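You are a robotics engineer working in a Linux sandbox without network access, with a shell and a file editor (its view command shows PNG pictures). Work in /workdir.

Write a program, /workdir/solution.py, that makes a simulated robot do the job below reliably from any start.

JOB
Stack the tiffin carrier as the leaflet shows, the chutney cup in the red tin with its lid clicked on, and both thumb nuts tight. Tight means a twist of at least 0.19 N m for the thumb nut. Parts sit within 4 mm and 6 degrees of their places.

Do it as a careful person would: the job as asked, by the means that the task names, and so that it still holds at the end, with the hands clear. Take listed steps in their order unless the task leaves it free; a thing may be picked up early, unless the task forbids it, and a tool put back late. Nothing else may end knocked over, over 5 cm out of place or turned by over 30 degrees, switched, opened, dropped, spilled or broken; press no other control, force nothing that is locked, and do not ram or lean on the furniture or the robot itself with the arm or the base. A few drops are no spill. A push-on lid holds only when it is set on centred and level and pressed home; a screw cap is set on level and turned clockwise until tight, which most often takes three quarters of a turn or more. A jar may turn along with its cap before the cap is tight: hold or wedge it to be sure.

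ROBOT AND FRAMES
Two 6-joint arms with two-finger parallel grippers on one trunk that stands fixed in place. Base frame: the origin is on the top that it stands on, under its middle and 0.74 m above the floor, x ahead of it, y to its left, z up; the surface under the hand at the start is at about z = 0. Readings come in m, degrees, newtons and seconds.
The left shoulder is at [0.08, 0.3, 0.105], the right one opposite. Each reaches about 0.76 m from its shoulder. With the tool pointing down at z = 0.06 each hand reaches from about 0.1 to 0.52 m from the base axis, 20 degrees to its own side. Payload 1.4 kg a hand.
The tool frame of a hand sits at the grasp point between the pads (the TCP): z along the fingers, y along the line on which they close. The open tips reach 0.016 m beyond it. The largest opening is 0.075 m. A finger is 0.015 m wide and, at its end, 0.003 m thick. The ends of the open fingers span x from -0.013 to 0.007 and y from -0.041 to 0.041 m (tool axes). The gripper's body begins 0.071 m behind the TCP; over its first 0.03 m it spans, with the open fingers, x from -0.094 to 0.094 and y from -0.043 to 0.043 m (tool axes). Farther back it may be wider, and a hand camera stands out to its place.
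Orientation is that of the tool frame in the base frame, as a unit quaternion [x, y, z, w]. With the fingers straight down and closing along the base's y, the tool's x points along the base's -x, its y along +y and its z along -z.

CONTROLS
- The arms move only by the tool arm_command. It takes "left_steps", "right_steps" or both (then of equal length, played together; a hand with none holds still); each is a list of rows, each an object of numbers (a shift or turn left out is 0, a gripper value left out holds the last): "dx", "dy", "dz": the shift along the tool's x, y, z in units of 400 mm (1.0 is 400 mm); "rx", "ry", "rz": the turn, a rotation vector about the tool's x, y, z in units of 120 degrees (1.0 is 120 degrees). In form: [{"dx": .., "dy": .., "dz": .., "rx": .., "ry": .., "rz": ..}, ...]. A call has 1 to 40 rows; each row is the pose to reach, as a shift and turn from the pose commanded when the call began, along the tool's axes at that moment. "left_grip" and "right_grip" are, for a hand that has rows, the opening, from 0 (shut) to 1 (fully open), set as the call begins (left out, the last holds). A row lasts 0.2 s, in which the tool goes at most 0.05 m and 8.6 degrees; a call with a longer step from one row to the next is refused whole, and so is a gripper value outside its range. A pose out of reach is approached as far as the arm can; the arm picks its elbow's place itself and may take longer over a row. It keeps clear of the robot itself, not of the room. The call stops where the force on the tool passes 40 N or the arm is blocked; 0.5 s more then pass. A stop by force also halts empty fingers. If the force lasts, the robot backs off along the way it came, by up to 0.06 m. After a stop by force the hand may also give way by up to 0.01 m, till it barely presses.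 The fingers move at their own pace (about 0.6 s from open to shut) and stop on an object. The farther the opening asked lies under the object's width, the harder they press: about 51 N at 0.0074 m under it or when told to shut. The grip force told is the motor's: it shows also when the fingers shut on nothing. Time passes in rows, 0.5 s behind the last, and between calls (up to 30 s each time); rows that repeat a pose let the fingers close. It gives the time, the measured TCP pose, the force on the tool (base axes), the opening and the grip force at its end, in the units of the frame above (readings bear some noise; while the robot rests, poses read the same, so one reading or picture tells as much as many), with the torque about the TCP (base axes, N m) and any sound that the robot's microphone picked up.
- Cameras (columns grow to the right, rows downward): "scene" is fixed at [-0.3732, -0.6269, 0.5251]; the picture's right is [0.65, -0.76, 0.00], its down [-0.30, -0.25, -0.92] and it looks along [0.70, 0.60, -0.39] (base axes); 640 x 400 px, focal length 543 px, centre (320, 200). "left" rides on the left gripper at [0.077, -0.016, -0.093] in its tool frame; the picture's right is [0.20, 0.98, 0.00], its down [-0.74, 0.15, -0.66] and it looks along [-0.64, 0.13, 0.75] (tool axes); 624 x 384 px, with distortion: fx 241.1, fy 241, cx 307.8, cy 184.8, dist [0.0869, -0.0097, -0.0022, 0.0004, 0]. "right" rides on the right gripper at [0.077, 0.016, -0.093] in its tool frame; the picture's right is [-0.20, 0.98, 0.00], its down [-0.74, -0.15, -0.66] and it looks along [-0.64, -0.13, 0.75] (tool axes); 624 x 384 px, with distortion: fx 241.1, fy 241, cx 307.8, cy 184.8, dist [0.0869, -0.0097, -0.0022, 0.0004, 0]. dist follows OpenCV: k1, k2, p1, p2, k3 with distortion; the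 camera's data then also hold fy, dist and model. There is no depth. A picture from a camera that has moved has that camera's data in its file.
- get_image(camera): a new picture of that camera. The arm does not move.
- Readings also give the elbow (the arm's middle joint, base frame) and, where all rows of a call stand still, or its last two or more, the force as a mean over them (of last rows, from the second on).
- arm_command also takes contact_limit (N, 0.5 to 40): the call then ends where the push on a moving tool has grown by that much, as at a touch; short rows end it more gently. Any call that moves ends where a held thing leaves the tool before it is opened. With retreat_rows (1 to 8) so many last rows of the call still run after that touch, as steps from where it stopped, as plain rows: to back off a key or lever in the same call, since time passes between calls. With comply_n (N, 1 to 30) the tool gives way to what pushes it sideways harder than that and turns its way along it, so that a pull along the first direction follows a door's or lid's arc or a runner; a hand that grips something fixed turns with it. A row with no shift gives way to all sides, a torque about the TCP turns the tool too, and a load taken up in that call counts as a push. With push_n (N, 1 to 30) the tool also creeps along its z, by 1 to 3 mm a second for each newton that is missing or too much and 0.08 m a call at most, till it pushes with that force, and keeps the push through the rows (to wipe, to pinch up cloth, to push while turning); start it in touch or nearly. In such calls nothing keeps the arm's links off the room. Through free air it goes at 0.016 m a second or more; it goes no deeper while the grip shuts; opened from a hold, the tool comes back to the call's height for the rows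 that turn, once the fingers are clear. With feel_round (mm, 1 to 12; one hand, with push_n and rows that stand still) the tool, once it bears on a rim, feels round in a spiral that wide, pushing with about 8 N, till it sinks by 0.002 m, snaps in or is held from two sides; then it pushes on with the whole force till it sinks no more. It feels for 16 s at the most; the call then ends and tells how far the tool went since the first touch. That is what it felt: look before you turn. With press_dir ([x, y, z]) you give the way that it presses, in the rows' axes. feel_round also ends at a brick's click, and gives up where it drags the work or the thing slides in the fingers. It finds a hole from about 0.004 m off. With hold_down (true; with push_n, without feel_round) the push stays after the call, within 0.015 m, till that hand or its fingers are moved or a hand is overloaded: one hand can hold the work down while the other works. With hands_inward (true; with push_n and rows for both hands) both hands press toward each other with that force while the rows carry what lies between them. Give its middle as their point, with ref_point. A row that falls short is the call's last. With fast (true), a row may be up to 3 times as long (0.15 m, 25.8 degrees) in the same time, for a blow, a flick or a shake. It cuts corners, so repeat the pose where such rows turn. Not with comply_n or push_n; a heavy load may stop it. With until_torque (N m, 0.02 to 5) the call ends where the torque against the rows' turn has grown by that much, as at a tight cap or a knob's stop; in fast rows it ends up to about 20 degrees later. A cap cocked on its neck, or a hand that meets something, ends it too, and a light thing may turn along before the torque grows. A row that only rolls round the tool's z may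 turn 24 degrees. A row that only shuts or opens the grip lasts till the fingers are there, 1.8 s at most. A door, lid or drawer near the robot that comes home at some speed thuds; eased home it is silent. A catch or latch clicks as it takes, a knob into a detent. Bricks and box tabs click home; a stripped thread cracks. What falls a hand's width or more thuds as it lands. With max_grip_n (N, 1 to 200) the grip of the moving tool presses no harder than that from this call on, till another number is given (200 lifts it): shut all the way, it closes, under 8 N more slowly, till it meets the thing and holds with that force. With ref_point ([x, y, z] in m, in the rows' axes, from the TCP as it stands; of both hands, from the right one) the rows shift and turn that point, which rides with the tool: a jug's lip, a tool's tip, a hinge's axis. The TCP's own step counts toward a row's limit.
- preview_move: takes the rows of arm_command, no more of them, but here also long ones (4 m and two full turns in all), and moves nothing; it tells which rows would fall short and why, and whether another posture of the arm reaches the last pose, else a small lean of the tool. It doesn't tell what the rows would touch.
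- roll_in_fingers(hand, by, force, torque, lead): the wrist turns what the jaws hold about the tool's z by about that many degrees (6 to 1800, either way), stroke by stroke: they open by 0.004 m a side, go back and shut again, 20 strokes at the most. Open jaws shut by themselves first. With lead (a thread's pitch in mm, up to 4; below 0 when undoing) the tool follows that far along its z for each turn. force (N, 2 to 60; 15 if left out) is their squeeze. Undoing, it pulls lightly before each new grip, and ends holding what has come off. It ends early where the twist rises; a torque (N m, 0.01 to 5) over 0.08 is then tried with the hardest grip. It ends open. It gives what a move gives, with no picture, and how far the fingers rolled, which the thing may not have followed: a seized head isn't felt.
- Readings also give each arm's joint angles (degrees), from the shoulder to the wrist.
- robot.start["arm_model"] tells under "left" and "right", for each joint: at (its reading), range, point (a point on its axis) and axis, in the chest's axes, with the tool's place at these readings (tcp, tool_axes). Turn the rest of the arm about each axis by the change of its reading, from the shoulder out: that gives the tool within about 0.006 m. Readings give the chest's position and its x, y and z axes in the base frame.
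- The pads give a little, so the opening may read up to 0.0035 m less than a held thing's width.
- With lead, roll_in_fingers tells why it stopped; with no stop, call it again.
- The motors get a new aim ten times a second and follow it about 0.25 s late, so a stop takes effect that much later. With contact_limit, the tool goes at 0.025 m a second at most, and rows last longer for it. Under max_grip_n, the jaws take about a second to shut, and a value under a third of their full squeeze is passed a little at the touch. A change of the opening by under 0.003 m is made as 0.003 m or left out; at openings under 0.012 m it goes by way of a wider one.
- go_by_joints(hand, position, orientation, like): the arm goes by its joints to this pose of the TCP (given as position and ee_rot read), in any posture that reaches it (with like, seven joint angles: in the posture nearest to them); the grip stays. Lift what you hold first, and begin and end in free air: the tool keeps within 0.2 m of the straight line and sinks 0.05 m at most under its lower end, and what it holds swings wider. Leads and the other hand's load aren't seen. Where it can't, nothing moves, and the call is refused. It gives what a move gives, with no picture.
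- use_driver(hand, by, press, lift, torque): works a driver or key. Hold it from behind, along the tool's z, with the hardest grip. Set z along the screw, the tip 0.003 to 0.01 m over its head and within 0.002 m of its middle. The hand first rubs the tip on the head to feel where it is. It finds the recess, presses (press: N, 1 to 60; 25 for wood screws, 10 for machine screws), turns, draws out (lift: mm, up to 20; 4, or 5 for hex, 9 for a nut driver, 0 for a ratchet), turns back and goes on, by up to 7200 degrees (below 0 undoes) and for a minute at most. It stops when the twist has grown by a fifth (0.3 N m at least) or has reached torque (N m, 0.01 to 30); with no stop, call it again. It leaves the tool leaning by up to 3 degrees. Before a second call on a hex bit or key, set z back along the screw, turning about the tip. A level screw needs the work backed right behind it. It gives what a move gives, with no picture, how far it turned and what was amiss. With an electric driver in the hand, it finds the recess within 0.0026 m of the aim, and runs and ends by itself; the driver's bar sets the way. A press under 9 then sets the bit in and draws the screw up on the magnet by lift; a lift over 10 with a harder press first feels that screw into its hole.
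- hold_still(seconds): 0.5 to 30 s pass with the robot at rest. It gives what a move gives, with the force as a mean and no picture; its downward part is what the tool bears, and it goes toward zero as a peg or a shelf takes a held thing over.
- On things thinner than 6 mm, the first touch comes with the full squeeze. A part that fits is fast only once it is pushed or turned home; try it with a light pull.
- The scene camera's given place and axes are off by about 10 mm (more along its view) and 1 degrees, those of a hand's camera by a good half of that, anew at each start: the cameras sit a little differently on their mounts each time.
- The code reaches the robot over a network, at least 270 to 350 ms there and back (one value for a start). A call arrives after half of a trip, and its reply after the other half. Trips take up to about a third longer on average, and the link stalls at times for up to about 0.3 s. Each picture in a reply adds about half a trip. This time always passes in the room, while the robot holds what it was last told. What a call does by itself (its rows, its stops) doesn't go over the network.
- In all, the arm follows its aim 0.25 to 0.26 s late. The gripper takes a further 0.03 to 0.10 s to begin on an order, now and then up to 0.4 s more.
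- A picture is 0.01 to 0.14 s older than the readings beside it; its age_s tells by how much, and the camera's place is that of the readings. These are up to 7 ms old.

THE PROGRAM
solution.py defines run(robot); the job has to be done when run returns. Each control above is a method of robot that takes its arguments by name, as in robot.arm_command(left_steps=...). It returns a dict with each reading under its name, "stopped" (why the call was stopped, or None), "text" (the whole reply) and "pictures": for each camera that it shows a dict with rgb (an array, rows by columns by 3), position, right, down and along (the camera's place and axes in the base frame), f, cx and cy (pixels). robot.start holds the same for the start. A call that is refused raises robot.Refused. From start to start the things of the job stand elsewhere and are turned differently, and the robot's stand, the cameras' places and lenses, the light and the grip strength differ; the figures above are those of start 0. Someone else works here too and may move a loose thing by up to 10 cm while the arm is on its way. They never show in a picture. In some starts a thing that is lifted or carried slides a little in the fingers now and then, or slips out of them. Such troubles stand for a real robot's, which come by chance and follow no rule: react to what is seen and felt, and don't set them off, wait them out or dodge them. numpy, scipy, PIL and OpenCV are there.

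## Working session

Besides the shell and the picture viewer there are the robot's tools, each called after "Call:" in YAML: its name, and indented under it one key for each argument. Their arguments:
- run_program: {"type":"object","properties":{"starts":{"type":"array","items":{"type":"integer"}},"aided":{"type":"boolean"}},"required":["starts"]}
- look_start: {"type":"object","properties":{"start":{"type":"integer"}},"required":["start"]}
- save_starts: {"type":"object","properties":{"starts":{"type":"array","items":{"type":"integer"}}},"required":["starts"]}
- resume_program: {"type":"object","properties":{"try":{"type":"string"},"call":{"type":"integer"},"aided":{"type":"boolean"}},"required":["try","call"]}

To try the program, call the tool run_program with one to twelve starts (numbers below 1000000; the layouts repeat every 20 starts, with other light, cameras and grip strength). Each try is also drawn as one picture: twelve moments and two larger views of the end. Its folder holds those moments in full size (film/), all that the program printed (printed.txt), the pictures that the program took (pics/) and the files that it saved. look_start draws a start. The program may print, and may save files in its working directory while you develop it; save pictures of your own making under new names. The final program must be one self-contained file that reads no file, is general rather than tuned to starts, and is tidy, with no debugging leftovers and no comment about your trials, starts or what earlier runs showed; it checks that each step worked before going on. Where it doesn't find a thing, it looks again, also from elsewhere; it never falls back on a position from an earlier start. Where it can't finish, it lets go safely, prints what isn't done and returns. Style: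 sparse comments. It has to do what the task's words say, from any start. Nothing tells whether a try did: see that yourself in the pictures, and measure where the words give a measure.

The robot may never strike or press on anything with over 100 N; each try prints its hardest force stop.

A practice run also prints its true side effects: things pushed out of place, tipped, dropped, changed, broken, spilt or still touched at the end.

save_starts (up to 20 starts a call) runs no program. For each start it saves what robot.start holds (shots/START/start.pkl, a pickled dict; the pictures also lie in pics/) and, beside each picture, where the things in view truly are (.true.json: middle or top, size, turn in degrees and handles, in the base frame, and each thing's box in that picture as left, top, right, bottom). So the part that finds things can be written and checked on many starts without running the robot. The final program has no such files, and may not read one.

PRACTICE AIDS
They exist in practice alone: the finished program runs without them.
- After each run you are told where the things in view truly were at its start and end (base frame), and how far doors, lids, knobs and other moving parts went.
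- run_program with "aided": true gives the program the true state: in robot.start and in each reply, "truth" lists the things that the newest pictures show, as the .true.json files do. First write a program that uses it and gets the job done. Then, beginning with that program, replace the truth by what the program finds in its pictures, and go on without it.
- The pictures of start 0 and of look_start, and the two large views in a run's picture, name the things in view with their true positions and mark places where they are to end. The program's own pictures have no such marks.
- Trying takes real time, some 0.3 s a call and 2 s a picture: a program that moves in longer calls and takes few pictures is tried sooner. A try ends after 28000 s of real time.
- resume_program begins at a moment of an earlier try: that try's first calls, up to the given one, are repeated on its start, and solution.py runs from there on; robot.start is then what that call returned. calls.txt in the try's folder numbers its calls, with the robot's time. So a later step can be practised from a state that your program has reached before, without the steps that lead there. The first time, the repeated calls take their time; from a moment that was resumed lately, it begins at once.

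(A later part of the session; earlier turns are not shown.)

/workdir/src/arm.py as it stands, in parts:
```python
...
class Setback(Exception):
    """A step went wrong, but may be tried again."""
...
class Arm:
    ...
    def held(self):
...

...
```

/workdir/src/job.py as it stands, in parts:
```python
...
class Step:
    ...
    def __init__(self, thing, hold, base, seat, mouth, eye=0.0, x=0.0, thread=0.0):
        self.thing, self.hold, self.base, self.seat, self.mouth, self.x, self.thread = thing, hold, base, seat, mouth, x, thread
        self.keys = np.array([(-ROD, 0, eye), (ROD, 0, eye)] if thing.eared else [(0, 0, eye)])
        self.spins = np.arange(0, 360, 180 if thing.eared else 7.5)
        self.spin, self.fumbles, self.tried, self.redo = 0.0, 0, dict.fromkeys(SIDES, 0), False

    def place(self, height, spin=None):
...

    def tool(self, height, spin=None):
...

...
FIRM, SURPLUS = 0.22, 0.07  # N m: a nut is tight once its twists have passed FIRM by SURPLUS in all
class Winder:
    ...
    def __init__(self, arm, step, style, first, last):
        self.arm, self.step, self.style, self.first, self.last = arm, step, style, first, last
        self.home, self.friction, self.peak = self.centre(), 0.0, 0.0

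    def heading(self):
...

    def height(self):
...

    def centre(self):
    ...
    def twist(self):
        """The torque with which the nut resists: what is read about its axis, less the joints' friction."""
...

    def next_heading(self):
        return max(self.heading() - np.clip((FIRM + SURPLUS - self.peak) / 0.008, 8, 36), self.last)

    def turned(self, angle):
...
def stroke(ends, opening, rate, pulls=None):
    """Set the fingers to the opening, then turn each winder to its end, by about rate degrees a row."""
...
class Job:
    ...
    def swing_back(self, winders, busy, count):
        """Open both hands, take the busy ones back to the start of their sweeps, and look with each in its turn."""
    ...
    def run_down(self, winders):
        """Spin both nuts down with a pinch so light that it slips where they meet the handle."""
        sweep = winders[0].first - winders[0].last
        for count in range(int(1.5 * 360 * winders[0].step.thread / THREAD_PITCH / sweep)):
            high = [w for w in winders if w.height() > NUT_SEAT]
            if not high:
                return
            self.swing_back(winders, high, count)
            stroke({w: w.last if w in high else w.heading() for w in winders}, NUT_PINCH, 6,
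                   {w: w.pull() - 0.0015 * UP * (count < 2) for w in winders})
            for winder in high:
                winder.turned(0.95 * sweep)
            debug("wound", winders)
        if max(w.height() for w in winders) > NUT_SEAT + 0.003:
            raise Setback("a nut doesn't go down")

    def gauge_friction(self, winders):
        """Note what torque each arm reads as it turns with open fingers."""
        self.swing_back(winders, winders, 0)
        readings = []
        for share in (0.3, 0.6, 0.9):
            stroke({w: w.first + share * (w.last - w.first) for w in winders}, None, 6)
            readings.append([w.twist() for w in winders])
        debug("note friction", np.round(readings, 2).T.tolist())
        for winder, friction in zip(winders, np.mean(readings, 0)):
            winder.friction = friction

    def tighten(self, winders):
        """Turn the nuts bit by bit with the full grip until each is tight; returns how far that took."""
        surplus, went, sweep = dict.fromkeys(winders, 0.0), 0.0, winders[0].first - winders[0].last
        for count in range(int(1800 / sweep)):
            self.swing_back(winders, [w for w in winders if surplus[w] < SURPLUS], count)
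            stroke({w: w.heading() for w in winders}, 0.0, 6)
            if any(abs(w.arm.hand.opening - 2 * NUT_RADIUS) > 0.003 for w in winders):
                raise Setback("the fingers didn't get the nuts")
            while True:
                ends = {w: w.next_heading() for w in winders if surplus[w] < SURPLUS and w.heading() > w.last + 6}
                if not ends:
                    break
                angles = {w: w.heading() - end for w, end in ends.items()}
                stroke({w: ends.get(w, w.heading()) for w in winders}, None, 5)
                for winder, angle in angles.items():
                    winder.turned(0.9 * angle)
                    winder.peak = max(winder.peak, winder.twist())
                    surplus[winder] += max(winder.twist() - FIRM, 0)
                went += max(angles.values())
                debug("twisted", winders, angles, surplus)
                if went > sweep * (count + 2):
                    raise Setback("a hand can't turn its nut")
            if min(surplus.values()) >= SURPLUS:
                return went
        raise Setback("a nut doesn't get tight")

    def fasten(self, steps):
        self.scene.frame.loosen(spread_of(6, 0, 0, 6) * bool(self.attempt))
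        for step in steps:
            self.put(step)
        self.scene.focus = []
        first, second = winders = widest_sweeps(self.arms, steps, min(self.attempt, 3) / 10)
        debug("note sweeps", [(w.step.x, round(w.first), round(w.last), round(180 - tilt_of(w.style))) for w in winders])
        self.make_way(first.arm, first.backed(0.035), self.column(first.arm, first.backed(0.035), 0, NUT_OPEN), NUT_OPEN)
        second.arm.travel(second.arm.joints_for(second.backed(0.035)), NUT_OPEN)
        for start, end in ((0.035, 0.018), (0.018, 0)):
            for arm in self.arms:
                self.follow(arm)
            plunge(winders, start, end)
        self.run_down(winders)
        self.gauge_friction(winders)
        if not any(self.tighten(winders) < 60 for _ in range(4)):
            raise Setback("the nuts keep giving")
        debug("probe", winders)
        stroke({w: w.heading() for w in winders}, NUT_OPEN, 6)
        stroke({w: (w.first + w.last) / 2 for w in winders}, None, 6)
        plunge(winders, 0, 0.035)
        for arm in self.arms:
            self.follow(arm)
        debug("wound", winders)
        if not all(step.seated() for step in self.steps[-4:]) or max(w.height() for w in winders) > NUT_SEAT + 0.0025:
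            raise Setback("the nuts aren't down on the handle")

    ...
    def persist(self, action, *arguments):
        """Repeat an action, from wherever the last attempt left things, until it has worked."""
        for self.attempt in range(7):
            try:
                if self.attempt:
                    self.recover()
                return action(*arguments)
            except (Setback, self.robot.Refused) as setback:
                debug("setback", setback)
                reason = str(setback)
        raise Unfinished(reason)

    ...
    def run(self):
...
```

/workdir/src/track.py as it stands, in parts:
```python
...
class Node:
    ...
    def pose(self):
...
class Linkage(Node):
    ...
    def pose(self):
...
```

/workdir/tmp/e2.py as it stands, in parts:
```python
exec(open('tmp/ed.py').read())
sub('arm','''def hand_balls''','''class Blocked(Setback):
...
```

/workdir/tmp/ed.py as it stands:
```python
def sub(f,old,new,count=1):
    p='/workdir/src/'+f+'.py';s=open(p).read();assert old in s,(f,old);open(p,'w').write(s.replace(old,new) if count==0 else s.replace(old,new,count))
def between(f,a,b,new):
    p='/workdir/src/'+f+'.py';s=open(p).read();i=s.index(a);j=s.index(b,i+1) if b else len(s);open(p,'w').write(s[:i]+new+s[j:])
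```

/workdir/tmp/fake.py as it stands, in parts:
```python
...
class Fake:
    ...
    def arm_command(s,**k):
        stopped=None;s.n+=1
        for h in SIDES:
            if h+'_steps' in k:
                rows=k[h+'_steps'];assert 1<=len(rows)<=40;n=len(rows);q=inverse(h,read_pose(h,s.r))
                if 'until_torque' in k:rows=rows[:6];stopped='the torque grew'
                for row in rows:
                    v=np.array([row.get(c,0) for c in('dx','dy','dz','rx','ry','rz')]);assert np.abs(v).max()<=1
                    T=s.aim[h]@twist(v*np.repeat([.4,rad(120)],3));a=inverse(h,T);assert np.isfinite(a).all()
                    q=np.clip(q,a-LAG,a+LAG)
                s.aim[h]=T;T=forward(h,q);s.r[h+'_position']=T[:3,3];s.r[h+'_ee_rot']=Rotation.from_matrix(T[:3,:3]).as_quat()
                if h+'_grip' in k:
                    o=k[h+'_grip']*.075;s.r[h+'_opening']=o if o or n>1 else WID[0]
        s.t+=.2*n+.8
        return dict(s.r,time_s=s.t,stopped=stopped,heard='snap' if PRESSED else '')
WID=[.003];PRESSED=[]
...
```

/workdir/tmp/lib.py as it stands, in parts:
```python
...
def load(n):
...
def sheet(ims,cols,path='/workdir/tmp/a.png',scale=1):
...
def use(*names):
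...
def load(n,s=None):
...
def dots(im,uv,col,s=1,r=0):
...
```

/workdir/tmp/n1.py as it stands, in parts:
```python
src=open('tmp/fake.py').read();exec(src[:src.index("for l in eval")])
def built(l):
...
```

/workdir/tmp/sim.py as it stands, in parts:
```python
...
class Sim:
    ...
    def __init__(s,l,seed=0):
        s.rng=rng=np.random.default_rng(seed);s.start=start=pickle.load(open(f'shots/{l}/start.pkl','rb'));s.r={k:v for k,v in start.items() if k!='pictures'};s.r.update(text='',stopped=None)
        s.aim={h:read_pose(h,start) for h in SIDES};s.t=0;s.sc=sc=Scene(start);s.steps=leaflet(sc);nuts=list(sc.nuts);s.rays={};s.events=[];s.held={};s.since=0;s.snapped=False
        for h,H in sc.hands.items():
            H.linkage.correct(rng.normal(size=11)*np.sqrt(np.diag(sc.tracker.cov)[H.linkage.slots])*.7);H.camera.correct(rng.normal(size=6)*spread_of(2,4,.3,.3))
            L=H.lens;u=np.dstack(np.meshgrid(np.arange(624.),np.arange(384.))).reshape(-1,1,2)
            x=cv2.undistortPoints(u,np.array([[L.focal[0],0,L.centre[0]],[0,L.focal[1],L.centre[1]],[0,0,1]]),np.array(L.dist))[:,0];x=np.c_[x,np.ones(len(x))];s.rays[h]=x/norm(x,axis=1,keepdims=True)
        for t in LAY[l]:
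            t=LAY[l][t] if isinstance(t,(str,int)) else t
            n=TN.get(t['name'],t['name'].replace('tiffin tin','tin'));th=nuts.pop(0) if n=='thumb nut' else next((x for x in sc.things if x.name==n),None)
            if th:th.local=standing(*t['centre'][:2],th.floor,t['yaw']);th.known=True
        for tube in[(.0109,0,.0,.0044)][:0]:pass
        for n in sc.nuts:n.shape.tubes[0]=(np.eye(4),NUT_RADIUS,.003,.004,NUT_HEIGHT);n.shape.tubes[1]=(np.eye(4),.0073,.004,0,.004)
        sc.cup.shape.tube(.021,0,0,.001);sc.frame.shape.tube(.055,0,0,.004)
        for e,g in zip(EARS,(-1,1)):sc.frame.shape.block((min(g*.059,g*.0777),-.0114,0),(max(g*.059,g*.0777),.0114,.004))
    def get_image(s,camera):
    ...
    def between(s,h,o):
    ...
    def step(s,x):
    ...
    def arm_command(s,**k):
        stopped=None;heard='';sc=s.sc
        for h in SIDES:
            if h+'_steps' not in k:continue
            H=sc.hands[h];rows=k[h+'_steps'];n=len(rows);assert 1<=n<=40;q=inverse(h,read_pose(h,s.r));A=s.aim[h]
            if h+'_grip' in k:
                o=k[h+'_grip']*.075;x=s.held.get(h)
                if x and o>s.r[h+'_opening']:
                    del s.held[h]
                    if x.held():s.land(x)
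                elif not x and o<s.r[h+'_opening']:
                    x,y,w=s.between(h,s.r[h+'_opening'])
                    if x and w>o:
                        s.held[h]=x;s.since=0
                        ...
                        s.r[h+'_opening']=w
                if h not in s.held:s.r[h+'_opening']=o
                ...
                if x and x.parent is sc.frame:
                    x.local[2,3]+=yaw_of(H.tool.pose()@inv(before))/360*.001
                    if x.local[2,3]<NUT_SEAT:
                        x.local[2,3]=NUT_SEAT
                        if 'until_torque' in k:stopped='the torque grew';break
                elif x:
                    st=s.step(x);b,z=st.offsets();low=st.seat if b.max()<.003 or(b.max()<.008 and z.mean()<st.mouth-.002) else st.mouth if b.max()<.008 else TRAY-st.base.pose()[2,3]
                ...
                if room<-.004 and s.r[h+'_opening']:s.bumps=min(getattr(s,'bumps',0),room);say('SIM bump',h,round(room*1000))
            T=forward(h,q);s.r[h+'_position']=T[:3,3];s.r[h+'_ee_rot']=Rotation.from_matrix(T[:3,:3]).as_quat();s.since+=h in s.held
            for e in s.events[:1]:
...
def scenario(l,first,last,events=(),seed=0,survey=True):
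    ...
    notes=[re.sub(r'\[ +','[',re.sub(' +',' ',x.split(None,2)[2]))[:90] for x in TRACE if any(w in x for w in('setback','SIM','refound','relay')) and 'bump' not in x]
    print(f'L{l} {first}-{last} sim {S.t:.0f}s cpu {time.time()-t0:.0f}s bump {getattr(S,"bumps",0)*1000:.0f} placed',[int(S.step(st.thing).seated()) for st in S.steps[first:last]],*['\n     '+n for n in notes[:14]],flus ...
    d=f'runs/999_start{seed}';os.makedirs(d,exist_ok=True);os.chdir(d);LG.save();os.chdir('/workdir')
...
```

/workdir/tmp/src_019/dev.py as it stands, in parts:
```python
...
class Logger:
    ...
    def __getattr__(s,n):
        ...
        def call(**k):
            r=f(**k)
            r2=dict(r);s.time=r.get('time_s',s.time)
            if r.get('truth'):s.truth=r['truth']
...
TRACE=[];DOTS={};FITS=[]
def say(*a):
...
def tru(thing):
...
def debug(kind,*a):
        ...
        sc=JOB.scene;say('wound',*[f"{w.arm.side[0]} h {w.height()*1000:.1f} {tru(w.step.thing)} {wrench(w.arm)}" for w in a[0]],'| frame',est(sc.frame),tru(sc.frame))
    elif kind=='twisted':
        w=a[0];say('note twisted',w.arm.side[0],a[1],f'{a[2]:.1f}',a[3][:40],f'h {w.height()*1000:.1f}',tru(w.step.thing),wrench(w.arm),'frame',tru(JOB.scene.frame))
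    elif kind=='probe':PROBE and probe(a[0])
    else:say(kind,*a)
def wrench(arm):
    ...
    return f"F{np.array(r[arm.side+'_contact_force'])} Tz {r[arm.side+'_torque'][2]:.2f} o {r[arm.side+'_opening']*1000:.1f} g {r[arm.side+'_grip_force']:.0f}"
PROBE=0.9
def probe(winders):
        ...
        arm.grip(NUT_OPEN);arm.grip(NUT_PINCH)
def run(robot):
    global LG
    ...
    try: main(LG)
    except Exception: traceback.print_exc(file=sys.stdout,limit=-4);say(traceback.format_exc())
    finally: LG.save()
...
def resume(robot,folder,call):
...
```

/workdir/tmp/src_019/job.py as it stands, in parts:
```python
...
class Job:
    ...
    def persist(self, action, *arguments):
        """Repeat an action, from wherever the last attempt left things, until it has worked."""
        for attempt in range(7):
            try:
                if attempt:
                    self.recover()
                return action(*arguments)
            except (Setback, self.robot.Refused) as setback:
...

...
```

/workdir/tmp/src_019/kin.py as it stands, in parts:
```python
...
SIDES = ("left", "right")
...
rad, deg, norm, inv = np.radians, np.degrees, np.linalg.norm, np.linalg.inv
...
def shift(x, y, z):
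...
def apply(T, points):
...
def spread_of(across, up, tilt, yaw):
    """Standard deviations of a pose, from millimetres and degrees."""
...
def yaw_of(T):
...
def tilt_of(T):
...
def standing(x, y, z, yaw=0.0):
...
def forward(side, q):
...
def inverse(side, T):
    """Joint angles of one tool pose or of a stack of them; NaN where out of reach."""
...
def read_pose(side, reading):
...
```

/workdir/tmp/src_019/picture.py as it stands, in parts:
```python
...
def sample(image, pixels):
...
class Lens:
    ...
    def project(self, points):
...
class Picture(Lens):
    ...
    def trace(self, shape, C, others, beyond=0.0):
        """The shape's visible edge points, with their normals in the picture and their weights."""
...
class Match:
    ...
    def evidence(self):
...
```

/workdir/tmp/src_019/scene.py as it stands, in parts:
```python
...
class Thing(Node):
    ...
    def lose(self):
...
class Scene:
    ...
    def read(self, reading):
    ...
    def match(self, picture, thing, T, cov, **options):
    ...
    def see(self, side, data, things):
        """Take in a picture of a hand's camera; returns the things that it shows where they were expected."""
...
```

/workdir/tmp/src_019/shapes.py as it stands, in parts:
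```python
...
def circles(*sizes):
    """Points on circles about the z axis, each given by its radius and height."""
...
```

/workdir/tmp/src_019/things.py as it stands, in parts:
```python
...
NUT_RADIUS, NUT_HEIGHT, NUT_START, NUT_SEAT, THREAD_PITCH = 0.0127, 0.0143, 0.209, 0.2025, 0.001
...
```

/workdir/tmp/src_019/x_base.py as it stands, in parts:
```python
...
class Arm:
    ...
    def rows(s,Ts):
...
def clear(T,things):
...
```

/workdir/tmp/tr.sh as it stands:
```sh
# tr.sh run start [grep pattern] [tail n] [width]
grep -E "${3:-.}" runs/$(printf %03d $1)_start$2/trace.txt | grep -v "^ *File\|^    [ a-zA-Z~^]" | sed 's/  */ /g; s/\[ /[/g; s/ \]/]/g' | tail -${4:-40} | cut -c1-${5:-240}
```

```bash
cd /workdir && export OMP_NUM_THREADS=1 && python - <<'E'
exec(open('tmp/ed.py').read())
between('job',"    def tighten(self, winders):","    def fasten(self",'''    def tighten(self, winders):
        """Turn the nuts bit by bit with the full grip until each is tight; returns how far that took."""
        surplus, went = dict.fromkeys(winders, 0.0), dict.fromkeys(winders, 0.0)
        for count in range(int(1800 / winders[0].sweep)):
            self.swing_back(winders, [w for w in winders if surplus[w] < SURPLUS], count)
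            stroke({w: w.heading() for w in winders}, 0.0, 6)
            if any(abs(w.arm.hand.opening - 2 * NUT_RADIUS) > 0.003 for w in winders):
                raise Setback("the fingers didn't get the nuts")
            for _ in range(int(winders[0].sweep / 6)):
                angles = {w: w.next_angle() for w in winders if surplus[w] < SURPLUS and w.heading() > w.last + 6}
                if not angles:
                    break
                stroke({w: w.heading() - angles.get(w, 0) for w in winders}, None, 5)
                for winder, angle in angles.items():
                    winder.turned(0.9 * angle)
                    winder.step.peak = max(winder.step.peak, winder.twist())
                    surplus[winder] += max(winder.twist() - FIRM, 0)
                    went[winder] += angle
                debug("twisted", winders, angles, surplus)
            if min(surplus.values()) >= SURPLUS:
                return max(went.values())
        raise Setback("a nut doesn't get tight")

''')
sub('job',"""        if not any(self.tighten(winders) < 60 for _ in range(4)):
""","""        self.tighten(winders)
        if not any(self.tighten(winders) < 70 for _ in range(3)):
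""")
sub('job',"""    def next_heading(self):
        return max(self.heading() - np.clip((FIRM + SURPLUS - self.peak) / 0.008, 8, 36), self.last)
""","""    def next_angle(self):
        return min(np.clip((FIRM + SURPLUS - self.step.peak) / 0.008, 8, 36), self.heading() - self.last)
""")
sub('job',"self.home, self.friction, self.peak = self.centre(), 0.0, 0.0","self.sweep, self.home, self.friction = first - last, self.centre(), 0.0")
sub('job',"self.spin, self.fumbles, self.tried, self.redo = 0.0, 0, dict.fromkeys(SIDES, 0), False","self.spin, self.fumbles, self.tried, self.redo, self.peak = 0.0, 0, dict.fromkeys(SIDES, 0), False, 0.0")
sub('job',"""        sweep = winders[0].first - winders[0].last
        for count in range(int(1.5 * 360 * winders[0].step.thread / THREAD_PITCH / sweep)):
            high = [w for w in winders if w.height() > NUT_SEAT]
""","""        for count in range(int(1.5 * 360 * winders[0].step.thread / THREAD_PITCH / winders[0].sweep)):
            high = [w for w in winders if w.height() > NUT_SEAT and w.step.peak < FIRM]
""")
sub('job',"winder.turned(0.95 * sweep)","winder.turned(0.95 * winder.sweep)")
sub('job',"w.first + share * (w.last - w.first) for w","w.first - share * w.sweep for w")
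sub('job',"""        for self.attempt in range(7):
            try:
                if self.attempt:
""","""        for attempt in range(7):
            self.attempt = attempt
            try:
                if attempt:
""")
# dev
between('dev',"    elif kind=='twisted':","    elif kind=='probe'",'''    elif kind=='twisted':
        say('note twisted',*[f"| {w.arm.side[0]} by {a[1].get(w,0):.0f} tw {w.twist():.2f} sur {a[2][w]:.2f} h {w.height()*1000:.1f} {wrench(w.arm)}" for w in a[0]])
''')
sub('dev',"    elif kind=='probe':PROBE and probe(a[0])","    elif kind=='probe':\n        truths(a[0]);PROBE and probe(a[0])")
between('dev',"PROBE=0.9","def run(robot):",'''PROBE=0;CAP=2200
def truths(winders):
    LG.get_image(camera='left');say('note truth',*[tru(w.step.thing) for w in winders],tru(JOB.scene.frame))
def probe(winders):
    JOB.swing_back(winders,winders,0);stroke({w:w.heading() for w in winders},0.,6);truths(winders)
    for k in range(9):
        if max(w.heading()-w.last for w in winders)<8:break
        stroke({w:w.heading()-8 for w in winders},None,5);say('note probe',*[f"| {w.arm.side[0]} {w.heading():.1f} tw {w.twist():.2f} {wrench(w.arm)}" for w in winders]);truths(winders)
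        if max(w.twist() for w in winders)>PROBE:break
class Cap(BaseException):pass
''')
sub('dev',"            r=f(**k)\n","            if s.time>CAP:raise Cap\n            r=f(**k)\n")
sub('dev',"    except Exception: traceback","    except Cap:print('dev time cap')\n    except Exception: traceback")
# toy sim
s=open('tmp/sim.py').read()
s=s.replace("""                    x.local[2,3]+=yaw_of(H.tool.pose()@inv(before))/360*.001
                    if x.local[2,3]<NUT_SEAT:
                        x.local[2,3]=NUT_SEAT
                        if 'until_torque' in k:stopped='the torque grew';break
""","""                    x.local[2,3]=min(x.local[2,3],max(x.local[2,3]+yaw_of(H.tool.pose()@inv(before))/360*.001,.202-s.slip[h]/2160));nut=max(.202-x.local[2,3],0)*2160
""").replace("q=inverse(h,read_pose(h,s.r));A=s.aim[h]","q=inverse(h,read_pose(h,s.r));A=s.aim[h];nut=0;Y=H.tool.pose()")
s=s.replace("o=k[h+'_grip']*.075;x=s.held.get(h)","o=k[h+'_grip']*.075;x=s.held.get(h);s.slip[h]=.05 if o else .45").replace("s.held={};","s.held={};s.slip={};")
s=s.replace("            T=forward(h,q);s.r[h+'_position']","            s.r[h+'_torque']=[0,0,nut-.11*np.sign(yaw_of(H.tool.pose()@inv(Y)))+s.rng.normal()*.025];T=forward(h,q);s.r[h+'_position']")
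s=s.replace("PROBE=0","PROBE=0;CAP=1e9").replace("placed',[","nuts',[round(max(.202-n.local[2,3],0)*2160,2) for n in S.sc.nuts if n.parent],'placed',[")
open('tmp/sim.py','w').write(s)
s=open('tmp/fake.py').read()
s=s.replace("PROBE=0","PROBE=0;CAP=1e9").replace("if 'until_torque' in k:rows=rows[:6];stopped='the torque grew'","s.r[h+'_torque']=[0,0,.4*(s.r[h+'_opening']<.03)]").replace("o if o or n>1 else WID[0]","o if o or n>5 else WID[0]")
open('tmp/fake.py','w').write(s)
E
(python tmp/fake.py "*range(10)" j > tmp/f1.txt 2>&1 &) ; timeout 560 python tmp/fake.py "*range(10,20)" j > tmp/f2.txt 2>&1; sleep 5; cat tmp/f1.txt tmp/f2.txt | cut -c1-330
```

```text
The carrier is stacked and both nuts are tight.
0 sim 1056s cpu 14s [] -/1.49 1.49/- 4.09/1.49 1.0/- 0.58/6.33 2.23/4.79 8.26/0.82 13.62/1.41 1.39/2.92 1.21/3.67 | fs 65.0 fs 75.0 sweeps [(0.066, -10, -65, 50), (-0.066, -265, -320, 50)]
The carrier is stacked and both nuts are tight.
1 sim 1182s cpu 14s [] -/1.49 1.75/5.39 12.27/1.49 1.81/5.83 1.26/0.98 3.21/2.56 -/0.91 -/1.43 -/2.23 1.39/1.43 | fs 59.99999999999999 fs 75.0 sweeps [(0.066, -15, -60, 50), (-0.066, -275, -320, 50)]
The carrier is stacked and both nuts are tight.
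2 sim 1216s cpu 18s [] -/1.39 1.24/10.82 4.01/1.39 1.24/- 0.68/- 2.28/4.79 3.94/0.82 -/1.53 1.27/6.38 1.39/3.01 | fs 75.0 fs 75.0 sweeps [(-0.066, -355, -455, 50), (0.066, -255, -355, 60)]
The carrier is stacked and both nuts are tight.
3 sim 1138s cpu 18s [] -/1.24 1.81/4.73 9.73/1.49 1.34/4.8 1.93/0.69 2.37/2.4 -/0.36 -/1.29 1.3/1.44 -/1.41 | fs 65.0 fs 80.0 sweeps [(-0.066, -15, -115, 60), (0.066, -275, -375, 45)]
The carrier is stacked and both nuts are tight.
4 sim 1065s cpu 21s [] -/1.16 2.61/5.11 -/1.8 1.14/4.6 0.64/0.86 2.23/2.45 -/0.86 -/1.37 1.39/1.99 1.23/1.34 | fs 80.0 fs 70.0 sweeps [(0.066, -10, -110, 30), (-0.066, -265, -365, 50)]
The carrier is stacked and both nuts are tight.
5 sim 1031s cpu 15s [] -/1.49 1.39/7.35 5.6/2.01 1.0/11.55 0.55/1.42 2.23/3.49 -/0.49 -/1.29 1.19/2.3 1.44/2.37 | fs 80.0 fs 60.0 sweeps [(-0.066, -5, -85, 55), (0.066, -255, -335, 50)]
The carrier is stacked and both nuts are tight.
6 sim 981s cpu 27s [] -/1.24 1.2/10.82 3.7/1.49 0.98/- 0.55/- 2.23/6.0 4.62/0.74 -/1.45 1.27/3.8 1.19/3.68 | fs 70.0 fs 80.0 sweeps [(0.066, -350, -455, 30), (-0.066, -250, -355, 60)]
The carrier is stacked and both nuts are tight.
7 sim 1263s cpu 28s [] -/1.39 1.81/3.6 -/9.56 R-/1.21 1.86/3.45 1.59/3.53 2.32/0.55 3.24/2.24 -/0.49 -/1.34 -/1.19 1.39/1.21 | fs 80.0 fs 80.0 sweeps [(0.066, -20, -95, 50), (-0.066, -275, -350, 45)]
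The carrier is stacked and both nuts are tight.
8 sim 1152s cpu 21s ["setback the hand can't get to the chutney cup"] -/1.49 1.81/6.05 -/1.49 1.79/6.0 1.52/0.97 1.52/2.16 2.58/2.54 -/0.74 -/1.38 1.39/2.06 -/1.58 | fs 85.0 fs 70.0 sweeps [(-0.066, -30, -90, 55), (0.066, -275, -335, 45)]
The carrier is stacked and both nuts are tight.
9 sim 1006s cpu 15s [] -/1.49 2.26/- 4.25/1.84 0.9/- 0.55/3.4 2.24/4.23 3.7/0.49 -/1.34 1.2/3.61 1.27/3.09 | fs 80.0 fs 85.0 sweeps [(-0.066, -15, -95, 55), (0.066, -245, -325, 55)]
The carrier is stacked and both nuts are tight.
10 sim 1109s cpu 17s [] -/1.14 1.64/7.57 5.88/1.64 1.39/9.34 0.85/2.1 2.27/3.35 -/0.49 -/1.41 3.41/2.37 1.27/2.69 | fs 85.0 fs 75.0 sweeps [(0.066, -5, -105, 60), (-0.066, -270, -370, 40)]
The carrier is stacked and both nuts are tight.
11 sim 1191s cpu 37s [] -/1.09 1.24/7.33 8.46/2.51 1.03/4.14 0.68/0.64 2.27/2.51 -/0.5 -/1.35 1.27/1.26 2.79/1.93 | fs 75.0 fs 75.0 sweeps [(-0.066, -15, -120, 55), (0.066, -275, -380, 30)]
The carrier is stacked and both nuts are tight.
12 sim 1105s cpu 25s [] -/1.09 1.64/6.02 9.21/1.42 1.34/6.65 0.72/0.77 2.27/2.54 -/0.49 15.19/- R16.16/5.33 8.68/1.29 1.27/1.5 5.15/1.33 | fs 80.0 fs 70.0 sweeps [(-0.066, -15, -90, 45), (0.066, -270, -345, 40)]
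The carrier is stacked and both nuts are tight.
13 sim 1100s cpu 16s [] -/1.24 1.24/14.96 3.9/1.45 1.0/- 0.64/3.54 2.23/4.69 3.31/0.49 15.72/1.35 1.39/4.13 1.21/2.93 | fs 65.0 fs 75.0 sweeps [(0.066, -5, -105, 55), (-0.066, -265, -365, 40)]
The carrier is stacked and both nuts are tight.
14 sim 1138s cpu 17s [] -/1.49 1.98/5.42 10.01/1.49 1.59/6.73 2.32/1.06 3.26/2.58 -/0.64 -/1.4 -/1.69 1.39/1.57 | fs 70.0 fs 80.0 sweeps [(0.066, -15, -80, 50), (-0.066, -280, -345, 45)]
The carrier is stacked and both nuts are tight.
15 sim 1094s cpu 29s [] -/1.24 1.39/4.84 9.67/1.45 1.14/5.24 0.95/0.66 2.27/2.5 -/0.39 -/1.36 1.27/1.8 4.41/1.47 | fs 80.0 fs 80.0 sweeps [(-0.066, -10, -115, 60), (0.066, -270, -375, 40)]
The carrier is stacked and both nuts are tight.
16 sim 1529s cpu 19s ["setback the hand can't get to the green tin", "setback the hand can't get to the red tin", "setback the hand can't get to the red tin", "setback the red tin doesn't go in", "setback the red tin doesn't go in"] -/1.24 -/2.39 4.41/2.67 -/0.95 4.01/1.74 4.01/2.8 4.01/4.8 R0.71/2.09 4.51/5.3 5.5/5.45 -/0.55 -/
The carrier is stacked and both nuts are tight.
17 sim 1171s cpu 17s [] -/1.58 1.23/3.22 -/2.41 1.7/1.96 1.22/0.65 2.42/2.24 -/1.17 -/1.46 4.88/1.22 2.17/2.29 | fs 75.0 fs 55.0 sweeps [(-0.066, -50, -110, 55), (0.066, -290, -350, 45)]
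The carrier is stacked and both nuts are tight.
18 sim 1021s cpu 20s [] -/1.49 1.09/3.45 -/1.51 1.56/3.1 0.85/0.56 2.27/2.24 -/0.99 -/1.41 1.33/1.34 2.18/1.19 | fs 65.0 fs 80.0 sweeps [(0.066, -40, -105, 50), (-0.066, -280, -345, 55)]
The carrier is stacked and both nuts are tight.
19 sim 1272s cpu 19s [] -/1.39 1.31/3.54 -/1.49 1.6/3.3 0.7/0.56 2.27/2.24 -/0.75 -/1.34 2.21/1.19 1.27/1.27 | fs 80.0 fs 85.0 sweeps [(0.066, -25, -85, 55), (-0.066, -265, -325, 40)]
```

```bash
cd /workdir && export OMP_NUM_THREADS=1 && sed -i "s/q=np.clip(q,a-LAG,a+LAG)/load=burden(h,q);lag=LAG+LAG_BY_LOAD*np.abs(load);a=a+SAG_BY_LOAD*load;q=np.clip(q,a-lag,a+lag)/" tmp/fake.py && (timeout 560 python tmp/fake.py "8,16,16,12,7" j 2>&1 | cut -c1-330 > tmp/f1.txt &) ; timeout 570 python tmp/sim.py "3,8,11,[],1" 2>&1 | tail -12; cat tmp/f1.txt; sh tmp/tr.sh 999 1 'note|setback|vantage' 60 220
```

```text
L3 8-11 sim 543s cpu 71s bump 0 nuts [np.float64(0.35), np.float64(0.39)] placed [1, 1]
 18 44.2 vantage right doubt 0.18 [1 1 0 0] [-40.7 -203.2 15.]
 26 60.0 vantage right doubt 0.15 [1 1 0 0] [-40.9 -207.7 9.3]
 32 68.6 note first stroke 75.0
 49 122.2 vantage left doubt 0.15 [1 1 1 1] [-185.9 106.9 -35.1]
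 57 138.6 vantage left doubt 0.14 [1 1 1 1] [-186.1 106.4 -35.1]
 65 159.0 note first stroke 80.0
 71 169.0 vantage left doubt 0.72 [1 1 1 1] [-222.3 156.8 20.6]
 74 178.0 vantage right doubt 0.53 [1 1 1 1] [7.9 -138.2 285.3]
 78 189.6 note sweeps [(-0.066, -10, -110, 55), (0.066, -275, -375, 35)]
 164 473.4 note friction [[0.12, 0.1, 0.13], [0.11, 0.07, 0.1]]
 168 483.6 note twisted | l by 36 tw 0.01 sur 0.00 h 202.1 F[-0.4 0.8 0.] Tz 0.13 o 25.9 g 20 | r by 36 tw 0.06 sur 0.00 h 202.2 F[-0.9 -0.2 0.7] Tz 0.16 o 25.9 g 20
 169 486.6 note twisted | l by 35 tw -0.03 sur 0.00 h 202.1 F[-0.4 0.8 0.] Tz 0.08 o 25.9 g 20 | r by 28 tw 0.01 sur 0.00 h 202.1 F[-0.9 -0.2 0.7] Tz 0.11 o 25.9 g 20
 170 489.4 note twisted | l by 29 tw 0.01 sur 0.00 h 202.0 F[-0.4 0.8 0.] Tz 0.12 o 25.9 g 20 | r by 28 tw -0.01 sur 0.00 h 202.0 F[-0.9 -0.2 0.7] Tz 0.08 o 25.9 g 20
 171 491.4 note twisted | l by 0 tw -0.01 sur 0.00 h 202.0 F[-0.4 0.8 0.] Tz 0.11 o 25.9 g 20 | r by 7 tw 0.03 sur 0.00 h 202.0 F[-0.9 -0.2 0.7] Tz 0.13 o 25.9 g 20
 175 501.6 note twisted | l by 35 tw 0.06 sur 0.00 h 201.9 F[-0.4 0.8 0.] Tz 0.17 o 25.9 g 20 | r by 28 tw 0.10 sur 0.00 h 201.9 F[-0.9 -0.2 0.7] Tz 0.19 o 25.9 g 20
 176 504.4 note twisted | l by 29 tw 0.26 sur 0.04 h 201.8 F[-0.4 0.8 0.] Tz 0.38 o 25.9 g 20 | r by 24 tw 0.15 sur 0.00 h 201.9 F[-0.9 -0.2 0.7] Tz 0.25 o 25.9 g 20
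 177 506.8 note twisted | l by 8 tw 0.29 sur 0.12 h 201.8 F[-0.4 0.8 0.] Tz 0.41 o 25.9 g 20 | r by 17 tw 0.27 sur 0.05 h 201.8 F[-0.9 -0.2 0.7] Tz 0.37 o 25.9 g 20
 178 508.8 note twisted | l by 0 tw 0.04 sur 0.12 h 201.8 F[-0.4 0.8 0.] Tz 0.16 o 25.9 g 20 | r by 8 tw 0.38 sur 0.21 h 201.8 F[-0.9 -0.2 0.7] Tz 0.47 o 25.9 g 20
 182 517.4 note twisted | l by 8 tw 0.36 sur 0.14 h 201.7 F[-0.4 0.8 0.] Tz 0.48 o 25.9 g 20 | r by 8 tw 0.41 sur 0.19 h 201.8 F[-0.9 -0.2 0.7] Tz 0.51 o 25.9 g 20
 183 517.4 note truth [350, -25, 202, 0, -63, 0] [362, -157, 202, 0, -105, 0] [356, -91, 0, 0, -85, 0]
```

```bash
cd /workdir && export OMP_NUM_THREADS=1 && cat tmp/f1.txt | cut -c1-260; python tmp/crop.py 19 1 572,574,580,582,586,594,596 270 26 13 40 4; sh tmp/tr.sh 19 1 'setback|cand|TEXT|SNAP' 400 200 | awk '$1>560 && $1<600'
```

```text
 567 1329.3 setback it slipped out of the fingers
 572 1350.7 cand left [269. 27. 3.] tilt 9 n 34 q 0.55 con 0.38 col 0.62 s 1.9 ev 0.10
 572 1350.7 cand left [269. 33. 7.] tilt 24 n 33 q 0.64 con 0.43 col 0.96 s 3.3 ev 0.41
 572 1350.7 cand left [270. 25. 16.] tilt 176 n 35 q 0.52 con 0.34 col 0.59 s 0.3 ev -0.12
 574 1358.1 cand left [270. 25. 3.] tilt 10 n 34 q 0.55 con 0.38 col 0.67 s 2.0 ev -0.74
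 574 1358.1 cand left [274. 28. 7.] tilt 31 n 34 q 0.57 con 0.37 col 0.71 s 1.3 ev -1.20
 574 1358.1 cand left [264. 30. 6.] tilt 37 n 32 q 0.54 con 0.34 col 0.79 s 0.2 ev -0.81
 574 1358.1 cand left [267. 37. 16.] tilt 95 n 29 q 0.59 con 0.45 col 0.70 s 5.6 ev -0.12
 574 1358.1 cand left [271. 23. 16.] tilt 176 n 35 q 0.56 con 0.37 col 0.68 s 0.4 ev -1.17
 580 1386.4 cand left [272. 26. 3.] tilt 8 n 40 q 0.52 con 0.40 col 0.75 s 1.9 ev 0.26
 580 1386.4 cand left [272. 32. 7.] tilt 22 n 39 q 0.61 con 0.42 col 1.00 s 4.4 ev 0.38
 580 1386.4 cand left [273. 24. 15.] tilt 177 n 41 q 0.53 con 0.39 col 0.65 s 0.7 ev 0.17
 582 1393.1 cand left [271. 27. 2.] tilt 8 n 40 q 0.54 con 0.41 col 0.79 s 1.1 ev -0.44
 582 1393.1 cand left [270. 33. 7.] tilt 22 n 39 q 0.60 con 0.42 col 1.00 s 4.2 ev -0.64
 582 1393.1 cand left [272. 25. 16.] tilt 177 n 42 q 0.53 con 0.38 col 0.65 s 0.3 ev -0.76
 584 1401.2 cand left [270. 24. 3.] tilt 3 n 24 q 0.54 con 0.34 col 1.00 s 1.0 ev -0.08
 586 1407.3 cand left [272. 32. 6.] tilt 34 n 42 q 0.56 con 0.35 col 0.88 s 0.1 ev -0.08
 588 1413.5 cand left [568. 204. 5.] tilt 32 n 17 q 0.52 con 0.34 col 1.00 s 2.8 ev -0.09
 592 1428.0 cand right [272. 20. 4.] tilt 7 n 17 q 0.54 con 0.29 col 1.00 s 1.8 ev -0.27
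 592 1428.0 cand right [274. 29. 17.] tilt 175 n 23 q 0.50 con 0.30 col 0.69 s 0.6 ev -0.31
 594 1434.8 cand right [273. 38. 3.] tilt 7 n 26 q 0.54 con 0.38 col 1.00 s 1.0 ev 0.11
 594 1434.8 cand right [272. 40. 5.] tilt 42 n 28 q 0.65 con 0.52 col 1.00 s 1.8 ev 0.85
 596 1442.0 cand right [271. 42. 5.] tilt 42 n 28 q 0.64 con 0.52 col 1.00 s 1.3 ev -0.35
```

View /workdir/tmp/a.png

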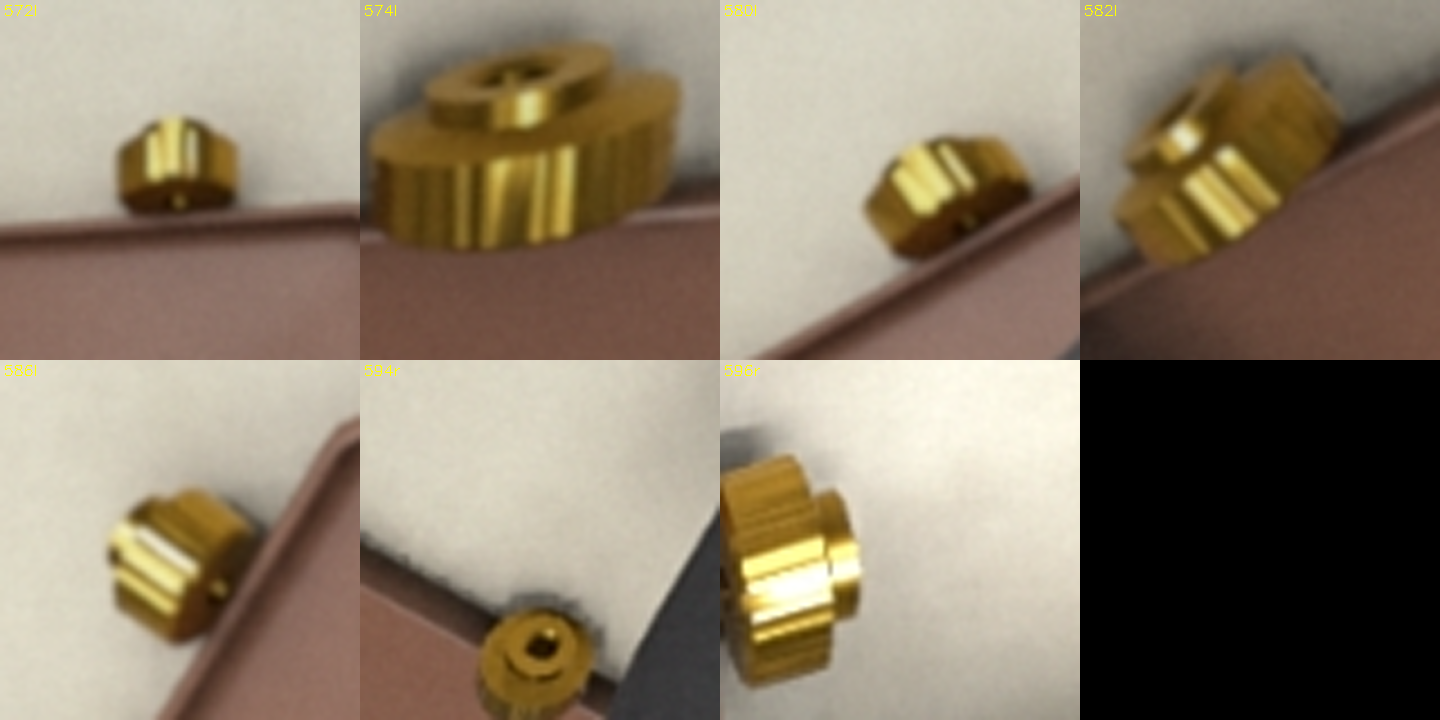

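```bash
cd /workdir && export OMP_NUM_THREADS=1 && ls runs/019_start1/*.pkl runs/015_start5/*.pkl | tr '\n' ' '; sh tmp/tr.sh 15 5 'setback|TEXT|SNAP' 12 200; cat > tmp/off.py <<'E'
# offline harness: restore(run,start,snap) then feed(calls)
exec(open('tmp/lib.py').read());use('kin','shapes','things','picture','track','scene','arm','plan','job','dev')
class R:Refused=KeyError
def restore(run,start,snap):
    global L,LG,JOB,sc
    L=load(run,start);r=R();r.start=None;LG=Logger(r);JOB=resume(LG,f'{run:03d}_start{start}',snap);sc=JOB.scene;TRACE.clear()
    return sc
def feed(calls,things=None):
    for c in calls:
        sc.read(next(L[i][2] for i in range(c,-1,-1) if 'left_position' in L[i][2]))
        for side,p in L[c][2]['pictures'].items():
            LG.truth=L[c][2].get('truth') or [];sc.see(side,dict(p,rgb=cv2.imdecode(p['rgb'],1)),sc.things if things is None else things)
def show(thing,pictures,Ts,half=40,cols=4):
    ims=[]
    for T in Ts:
      for p in pictures:
        C=T if T.ndim==2 else None;C=inv(p.camera)@T;u=p.project(apply(C,[(0,0,thing.height/2)]))[0].astype(int);k=300/(2*half)
        im=cv2.resize(np.pad(p.rgb.astype(np.uint8),((300,300),(300,300),(0,0)))[u[1]+300-half:u[1]+300+half,u[0]+300-half:u[0]+300+half],(300,300),interpolation=cv2.INTER_CUBIC)
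        dots(im,p.project(apply(C,p.trace(thing.shape,C,[])[0]))-(u-half),(255,0,255),k,.8);ims.append(im)
    sheet(ims,cols)
E
cat > tmp/t5.py <<'E'
exec(open('tmp/off.py').read())
snaps=sorted(int(f.split('_')[-1][:-4]) for f in glob.glob('runs/019_start1/snap_*'));snap=max(s for s in snaps if s<567)
restore(19,1,snap);nut=[n for n in sc.nuts if n.parent is None][0];nut.lose();feed([572,574,580,582,586,594,596]);P=sc.album
for p in P:sc.place(p)
print(tru(nut),[t for t in LG.truth if t['name']=='thumb nut'])
mid=shift(0,0,nut.height/2);c=np.array([.271,.028,.0127]);cov=np.diag(spread_of(3,3,5,.5)**2);out=[];t0=time.time()
for rest in nut.rests:
    for yaw in range(0,360,20) if 1<tilt_of(rest)<179 else [0]:
        T=standing(c[0],c[1],.002,yaw)@rest;T[:2,3]+=c[:2]-(T@mid)[:2,3]
        M=[sc.match(p,nut,T,cov) for p in P];out.append((sum(m.evidence() for m in M),round(tilt_of(rest)),yaw,np.array([m.evidence() for m in M]),np.array([m.quality for m in M]),T))
print(time.time()-t0);np.set_printoptions(precision=2)
for o in sorted(out,key=lambda o:-o[0])[:9]:print(round(o[0],2),*o[1:5])
E
python tmp/t5.py
```

```text
runs/015_start5/dots.pkl runs/015_start5/fits.pkl runs/015_start5/log.pkl runs/015_start5/snap_475.pkl runs/019_start1/dots.pkl runs/019_start1/fits.pkl runs/019_start1/log.pkl runs/019_start1/snap_151.pkl runs/019_start1/snap_197.pkl runs/019_start1/snap_239.pkl runs/019_start1/snap_282.pkl runs/019_start1/snap_33.pkl runs/019_start1/snap_333.pkl runs/019_start1/snap_376.pkl runs/019_start1/snap_412.pkl runs/019_start1/snap_555.pkl runs/019_start1/snap_76.pkl  10 1038.4 TEXT heard: thud
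 51 1120.4 SNAP nut on 475
[270, 26, -4, 30, -176, 90] [{'name': 'thumb nut', 'centre': [0.361, -0.068, 0.215], 'size': [0.027, 0.026, 0.014], 'yaw': -63.0, 'tilt': 0, 'foot_top_z': [0.208, 0.222]}, {'name': 'thumb nut', 'centre': [0.27, 0.026, 0.013], 'size': [0.027, 0.026, 0.014], 'yaw': -176.0, 'tilt': 90, 'foot_top_z': [-0.004, 0.03]}]
8.601142406463623
1.72 90 180 [ 0.44  0.13  0.42  0.07  0.13  1.12 -0.59] [0.75 0.59 0.73 0.56 0.66 0.71 0.41]
1.31 90 0 [ 0.53 -0.46  0.53 -0.63  0.02  1.08  0.25] [0.7  0.47 0.71 0.43 0.62 0.72 0.6 ]
-0.34 90 200 [ 0.24 -0.02  0.39 -0.33 -0.51  0.74 -0.85] [0.45 0.55 0.54 0.47 0.43 0.6  0.45]
-0.61 90 20 [ 0.34 -0.72  0.4  -0.98 -0.1   0.77 -0.31] [0.56 0.48 0.56 0.38 0.45 0.66 0.45]
-0.93 36 340 [ 0.37 -0.94  0.23 -0.68 -0.05  0.91 -0.78] [0.63 0.33 0.61 0.3  0.56 0.59 0.42]
-1.17 36 0 [ 0.2  -0.74  0.05 -0.62 -0.16  0.86 -0.77] [0.56 0.37 0.5  0.33 0.47 0.57 0.45]
-1.38 36 320 [ 0.25 -0.68  0.18 -0.72 -0.09  0.77 -1.1 ] [0.64 0.36 0.59 0.27 0.57 0.55 0.39]
-1.84 36 300 [ 0.18 -0.74  0.16 -0.87 -0.24  0.49 -0.83] [0.6  0.28 0.55 0.26 0.53 0.45 0.33]
-2.09 36 220 [ 0.48 -0.74  0.73 -0.45 -0.42 -0.51 -1.17] [0.7  0.39 0.68 0.41 0.51 0.48 0.36]
```

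```bash
cd /workdir && export OMP_NUM_THREADS=1 && cat > tmp/t6.py <<'E'
exec(open('tmp/off.py').read())
restore(19,1,555);nut=[n for n in sc.nuts if n.parent is None][0];nut.lose();feed([572,574,580,582,586,594,596]);P=sc.album
for p in P:sc.place(p)
c=np.array([.273,.031,.0127]);mid=shift(0,0,nut.height/2)
def blot(p,centre,radius):
    at=apply(inv(p.camera),centre);r=p.focal[0]*radius/at[2];n=int(2.4*r)
    d=np.dstack(np.meshgrid(*[np.arange(-n,n+1.)]*2));px=p.project(at)+d;rgb=sample(p.rgb,px)
    v=(rgb[...,1]-rgb[...,2])/(rgb[...,1]+rgb[...,2]+20);D=norm(d,axis=2)/r
    fg,bg=np.percentile(v[D<1],75),np.median(v[D>1.5])
    m=np.clip(4*(v-bg)/max(fg-bg,.1)-2,-1,1)*((px>0)&(px<p.size)).all(2)
    return m.astype(np.float32),px[0,0],r
def cover(p,shape,T,B):
    m,corner,r=B;pad=int(.5*r);mask=np.zeros(np.array(m.shape)-2*pad,np.uint8)
    for back,outer,inner,lo,hi in shape.tubes:
        px=p.project(apply(inv(p.camera)@T@inv(back),circles((outer,lo),(outer,hi))))-corner-pad
        cv2.fillConvexPoly(mask,cv2.convexHull(np.round(px*8).astype(np.int32)),1,8,3)
    return cv2.matchTemplate(m,mask.astype(np.float32),cv2.TM_CCORR).max()/r**2
B=[blot(p,c,nut.radius) for p in P];sheet([cv2.resize(np.dstack([(127*(b[0]+1)).astype(np.uint8)]*3),(200,200)) for b in B],7);out=[];t0=time.time()
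for rest in nut.rests:
    for yaw in range(0,360,15) if 1<tilt_of(rest)<179 else [0]:
        T=standing(c[0],c[1],.002,yaw)@rest;T[:2,3]+=c[:2]-(T@mid)[:2,3]
        s=np.array([cover(p,nut.shape,T,b) for p,b in zip(P,B)]);out.append((s.sum(),round(tilt_of(rest)),yaw,s))
print(time.time()-t0);np.set_printoptions(precision=2)
for o in sorted(out,key=lambda o:-o[0])[:9]:print(round(o[0],2),*o[1:5])
E
python tmp/t6.py
```

```text
0.1843245029449463
15.27 90 180 [1.86 3.11 1.63 2.2  1.6  3.58 1.28]
15.17 90 195 [1.75 3.14 1.57 2.22 1.6  3.69 1.19]
15.07 90 0 [1.83 3.04 1.53 2.13 1.89 3.56 1.09]
14.68 90 345 [1.88 2.98 1.57 2.   1.76 3.58 0.91]
14.57 90 15 [1.72 2.92 1.38 2.1  1.72 3.66 1.08]
14.34 90 165 [1.86 2.78 1.67 1.97 1.49 3.56 1.02]
14.0 90 210 [1.65 2.98 1.41 1.88 1.5  3.67 0.91]
13.5 90 30 [1.58 2.75 1.28 1.86 1.46 3.69 0.88]
13.27 90 330 [1.67 2.7  1.46 1.8  1.36 3.64 0.65]
```

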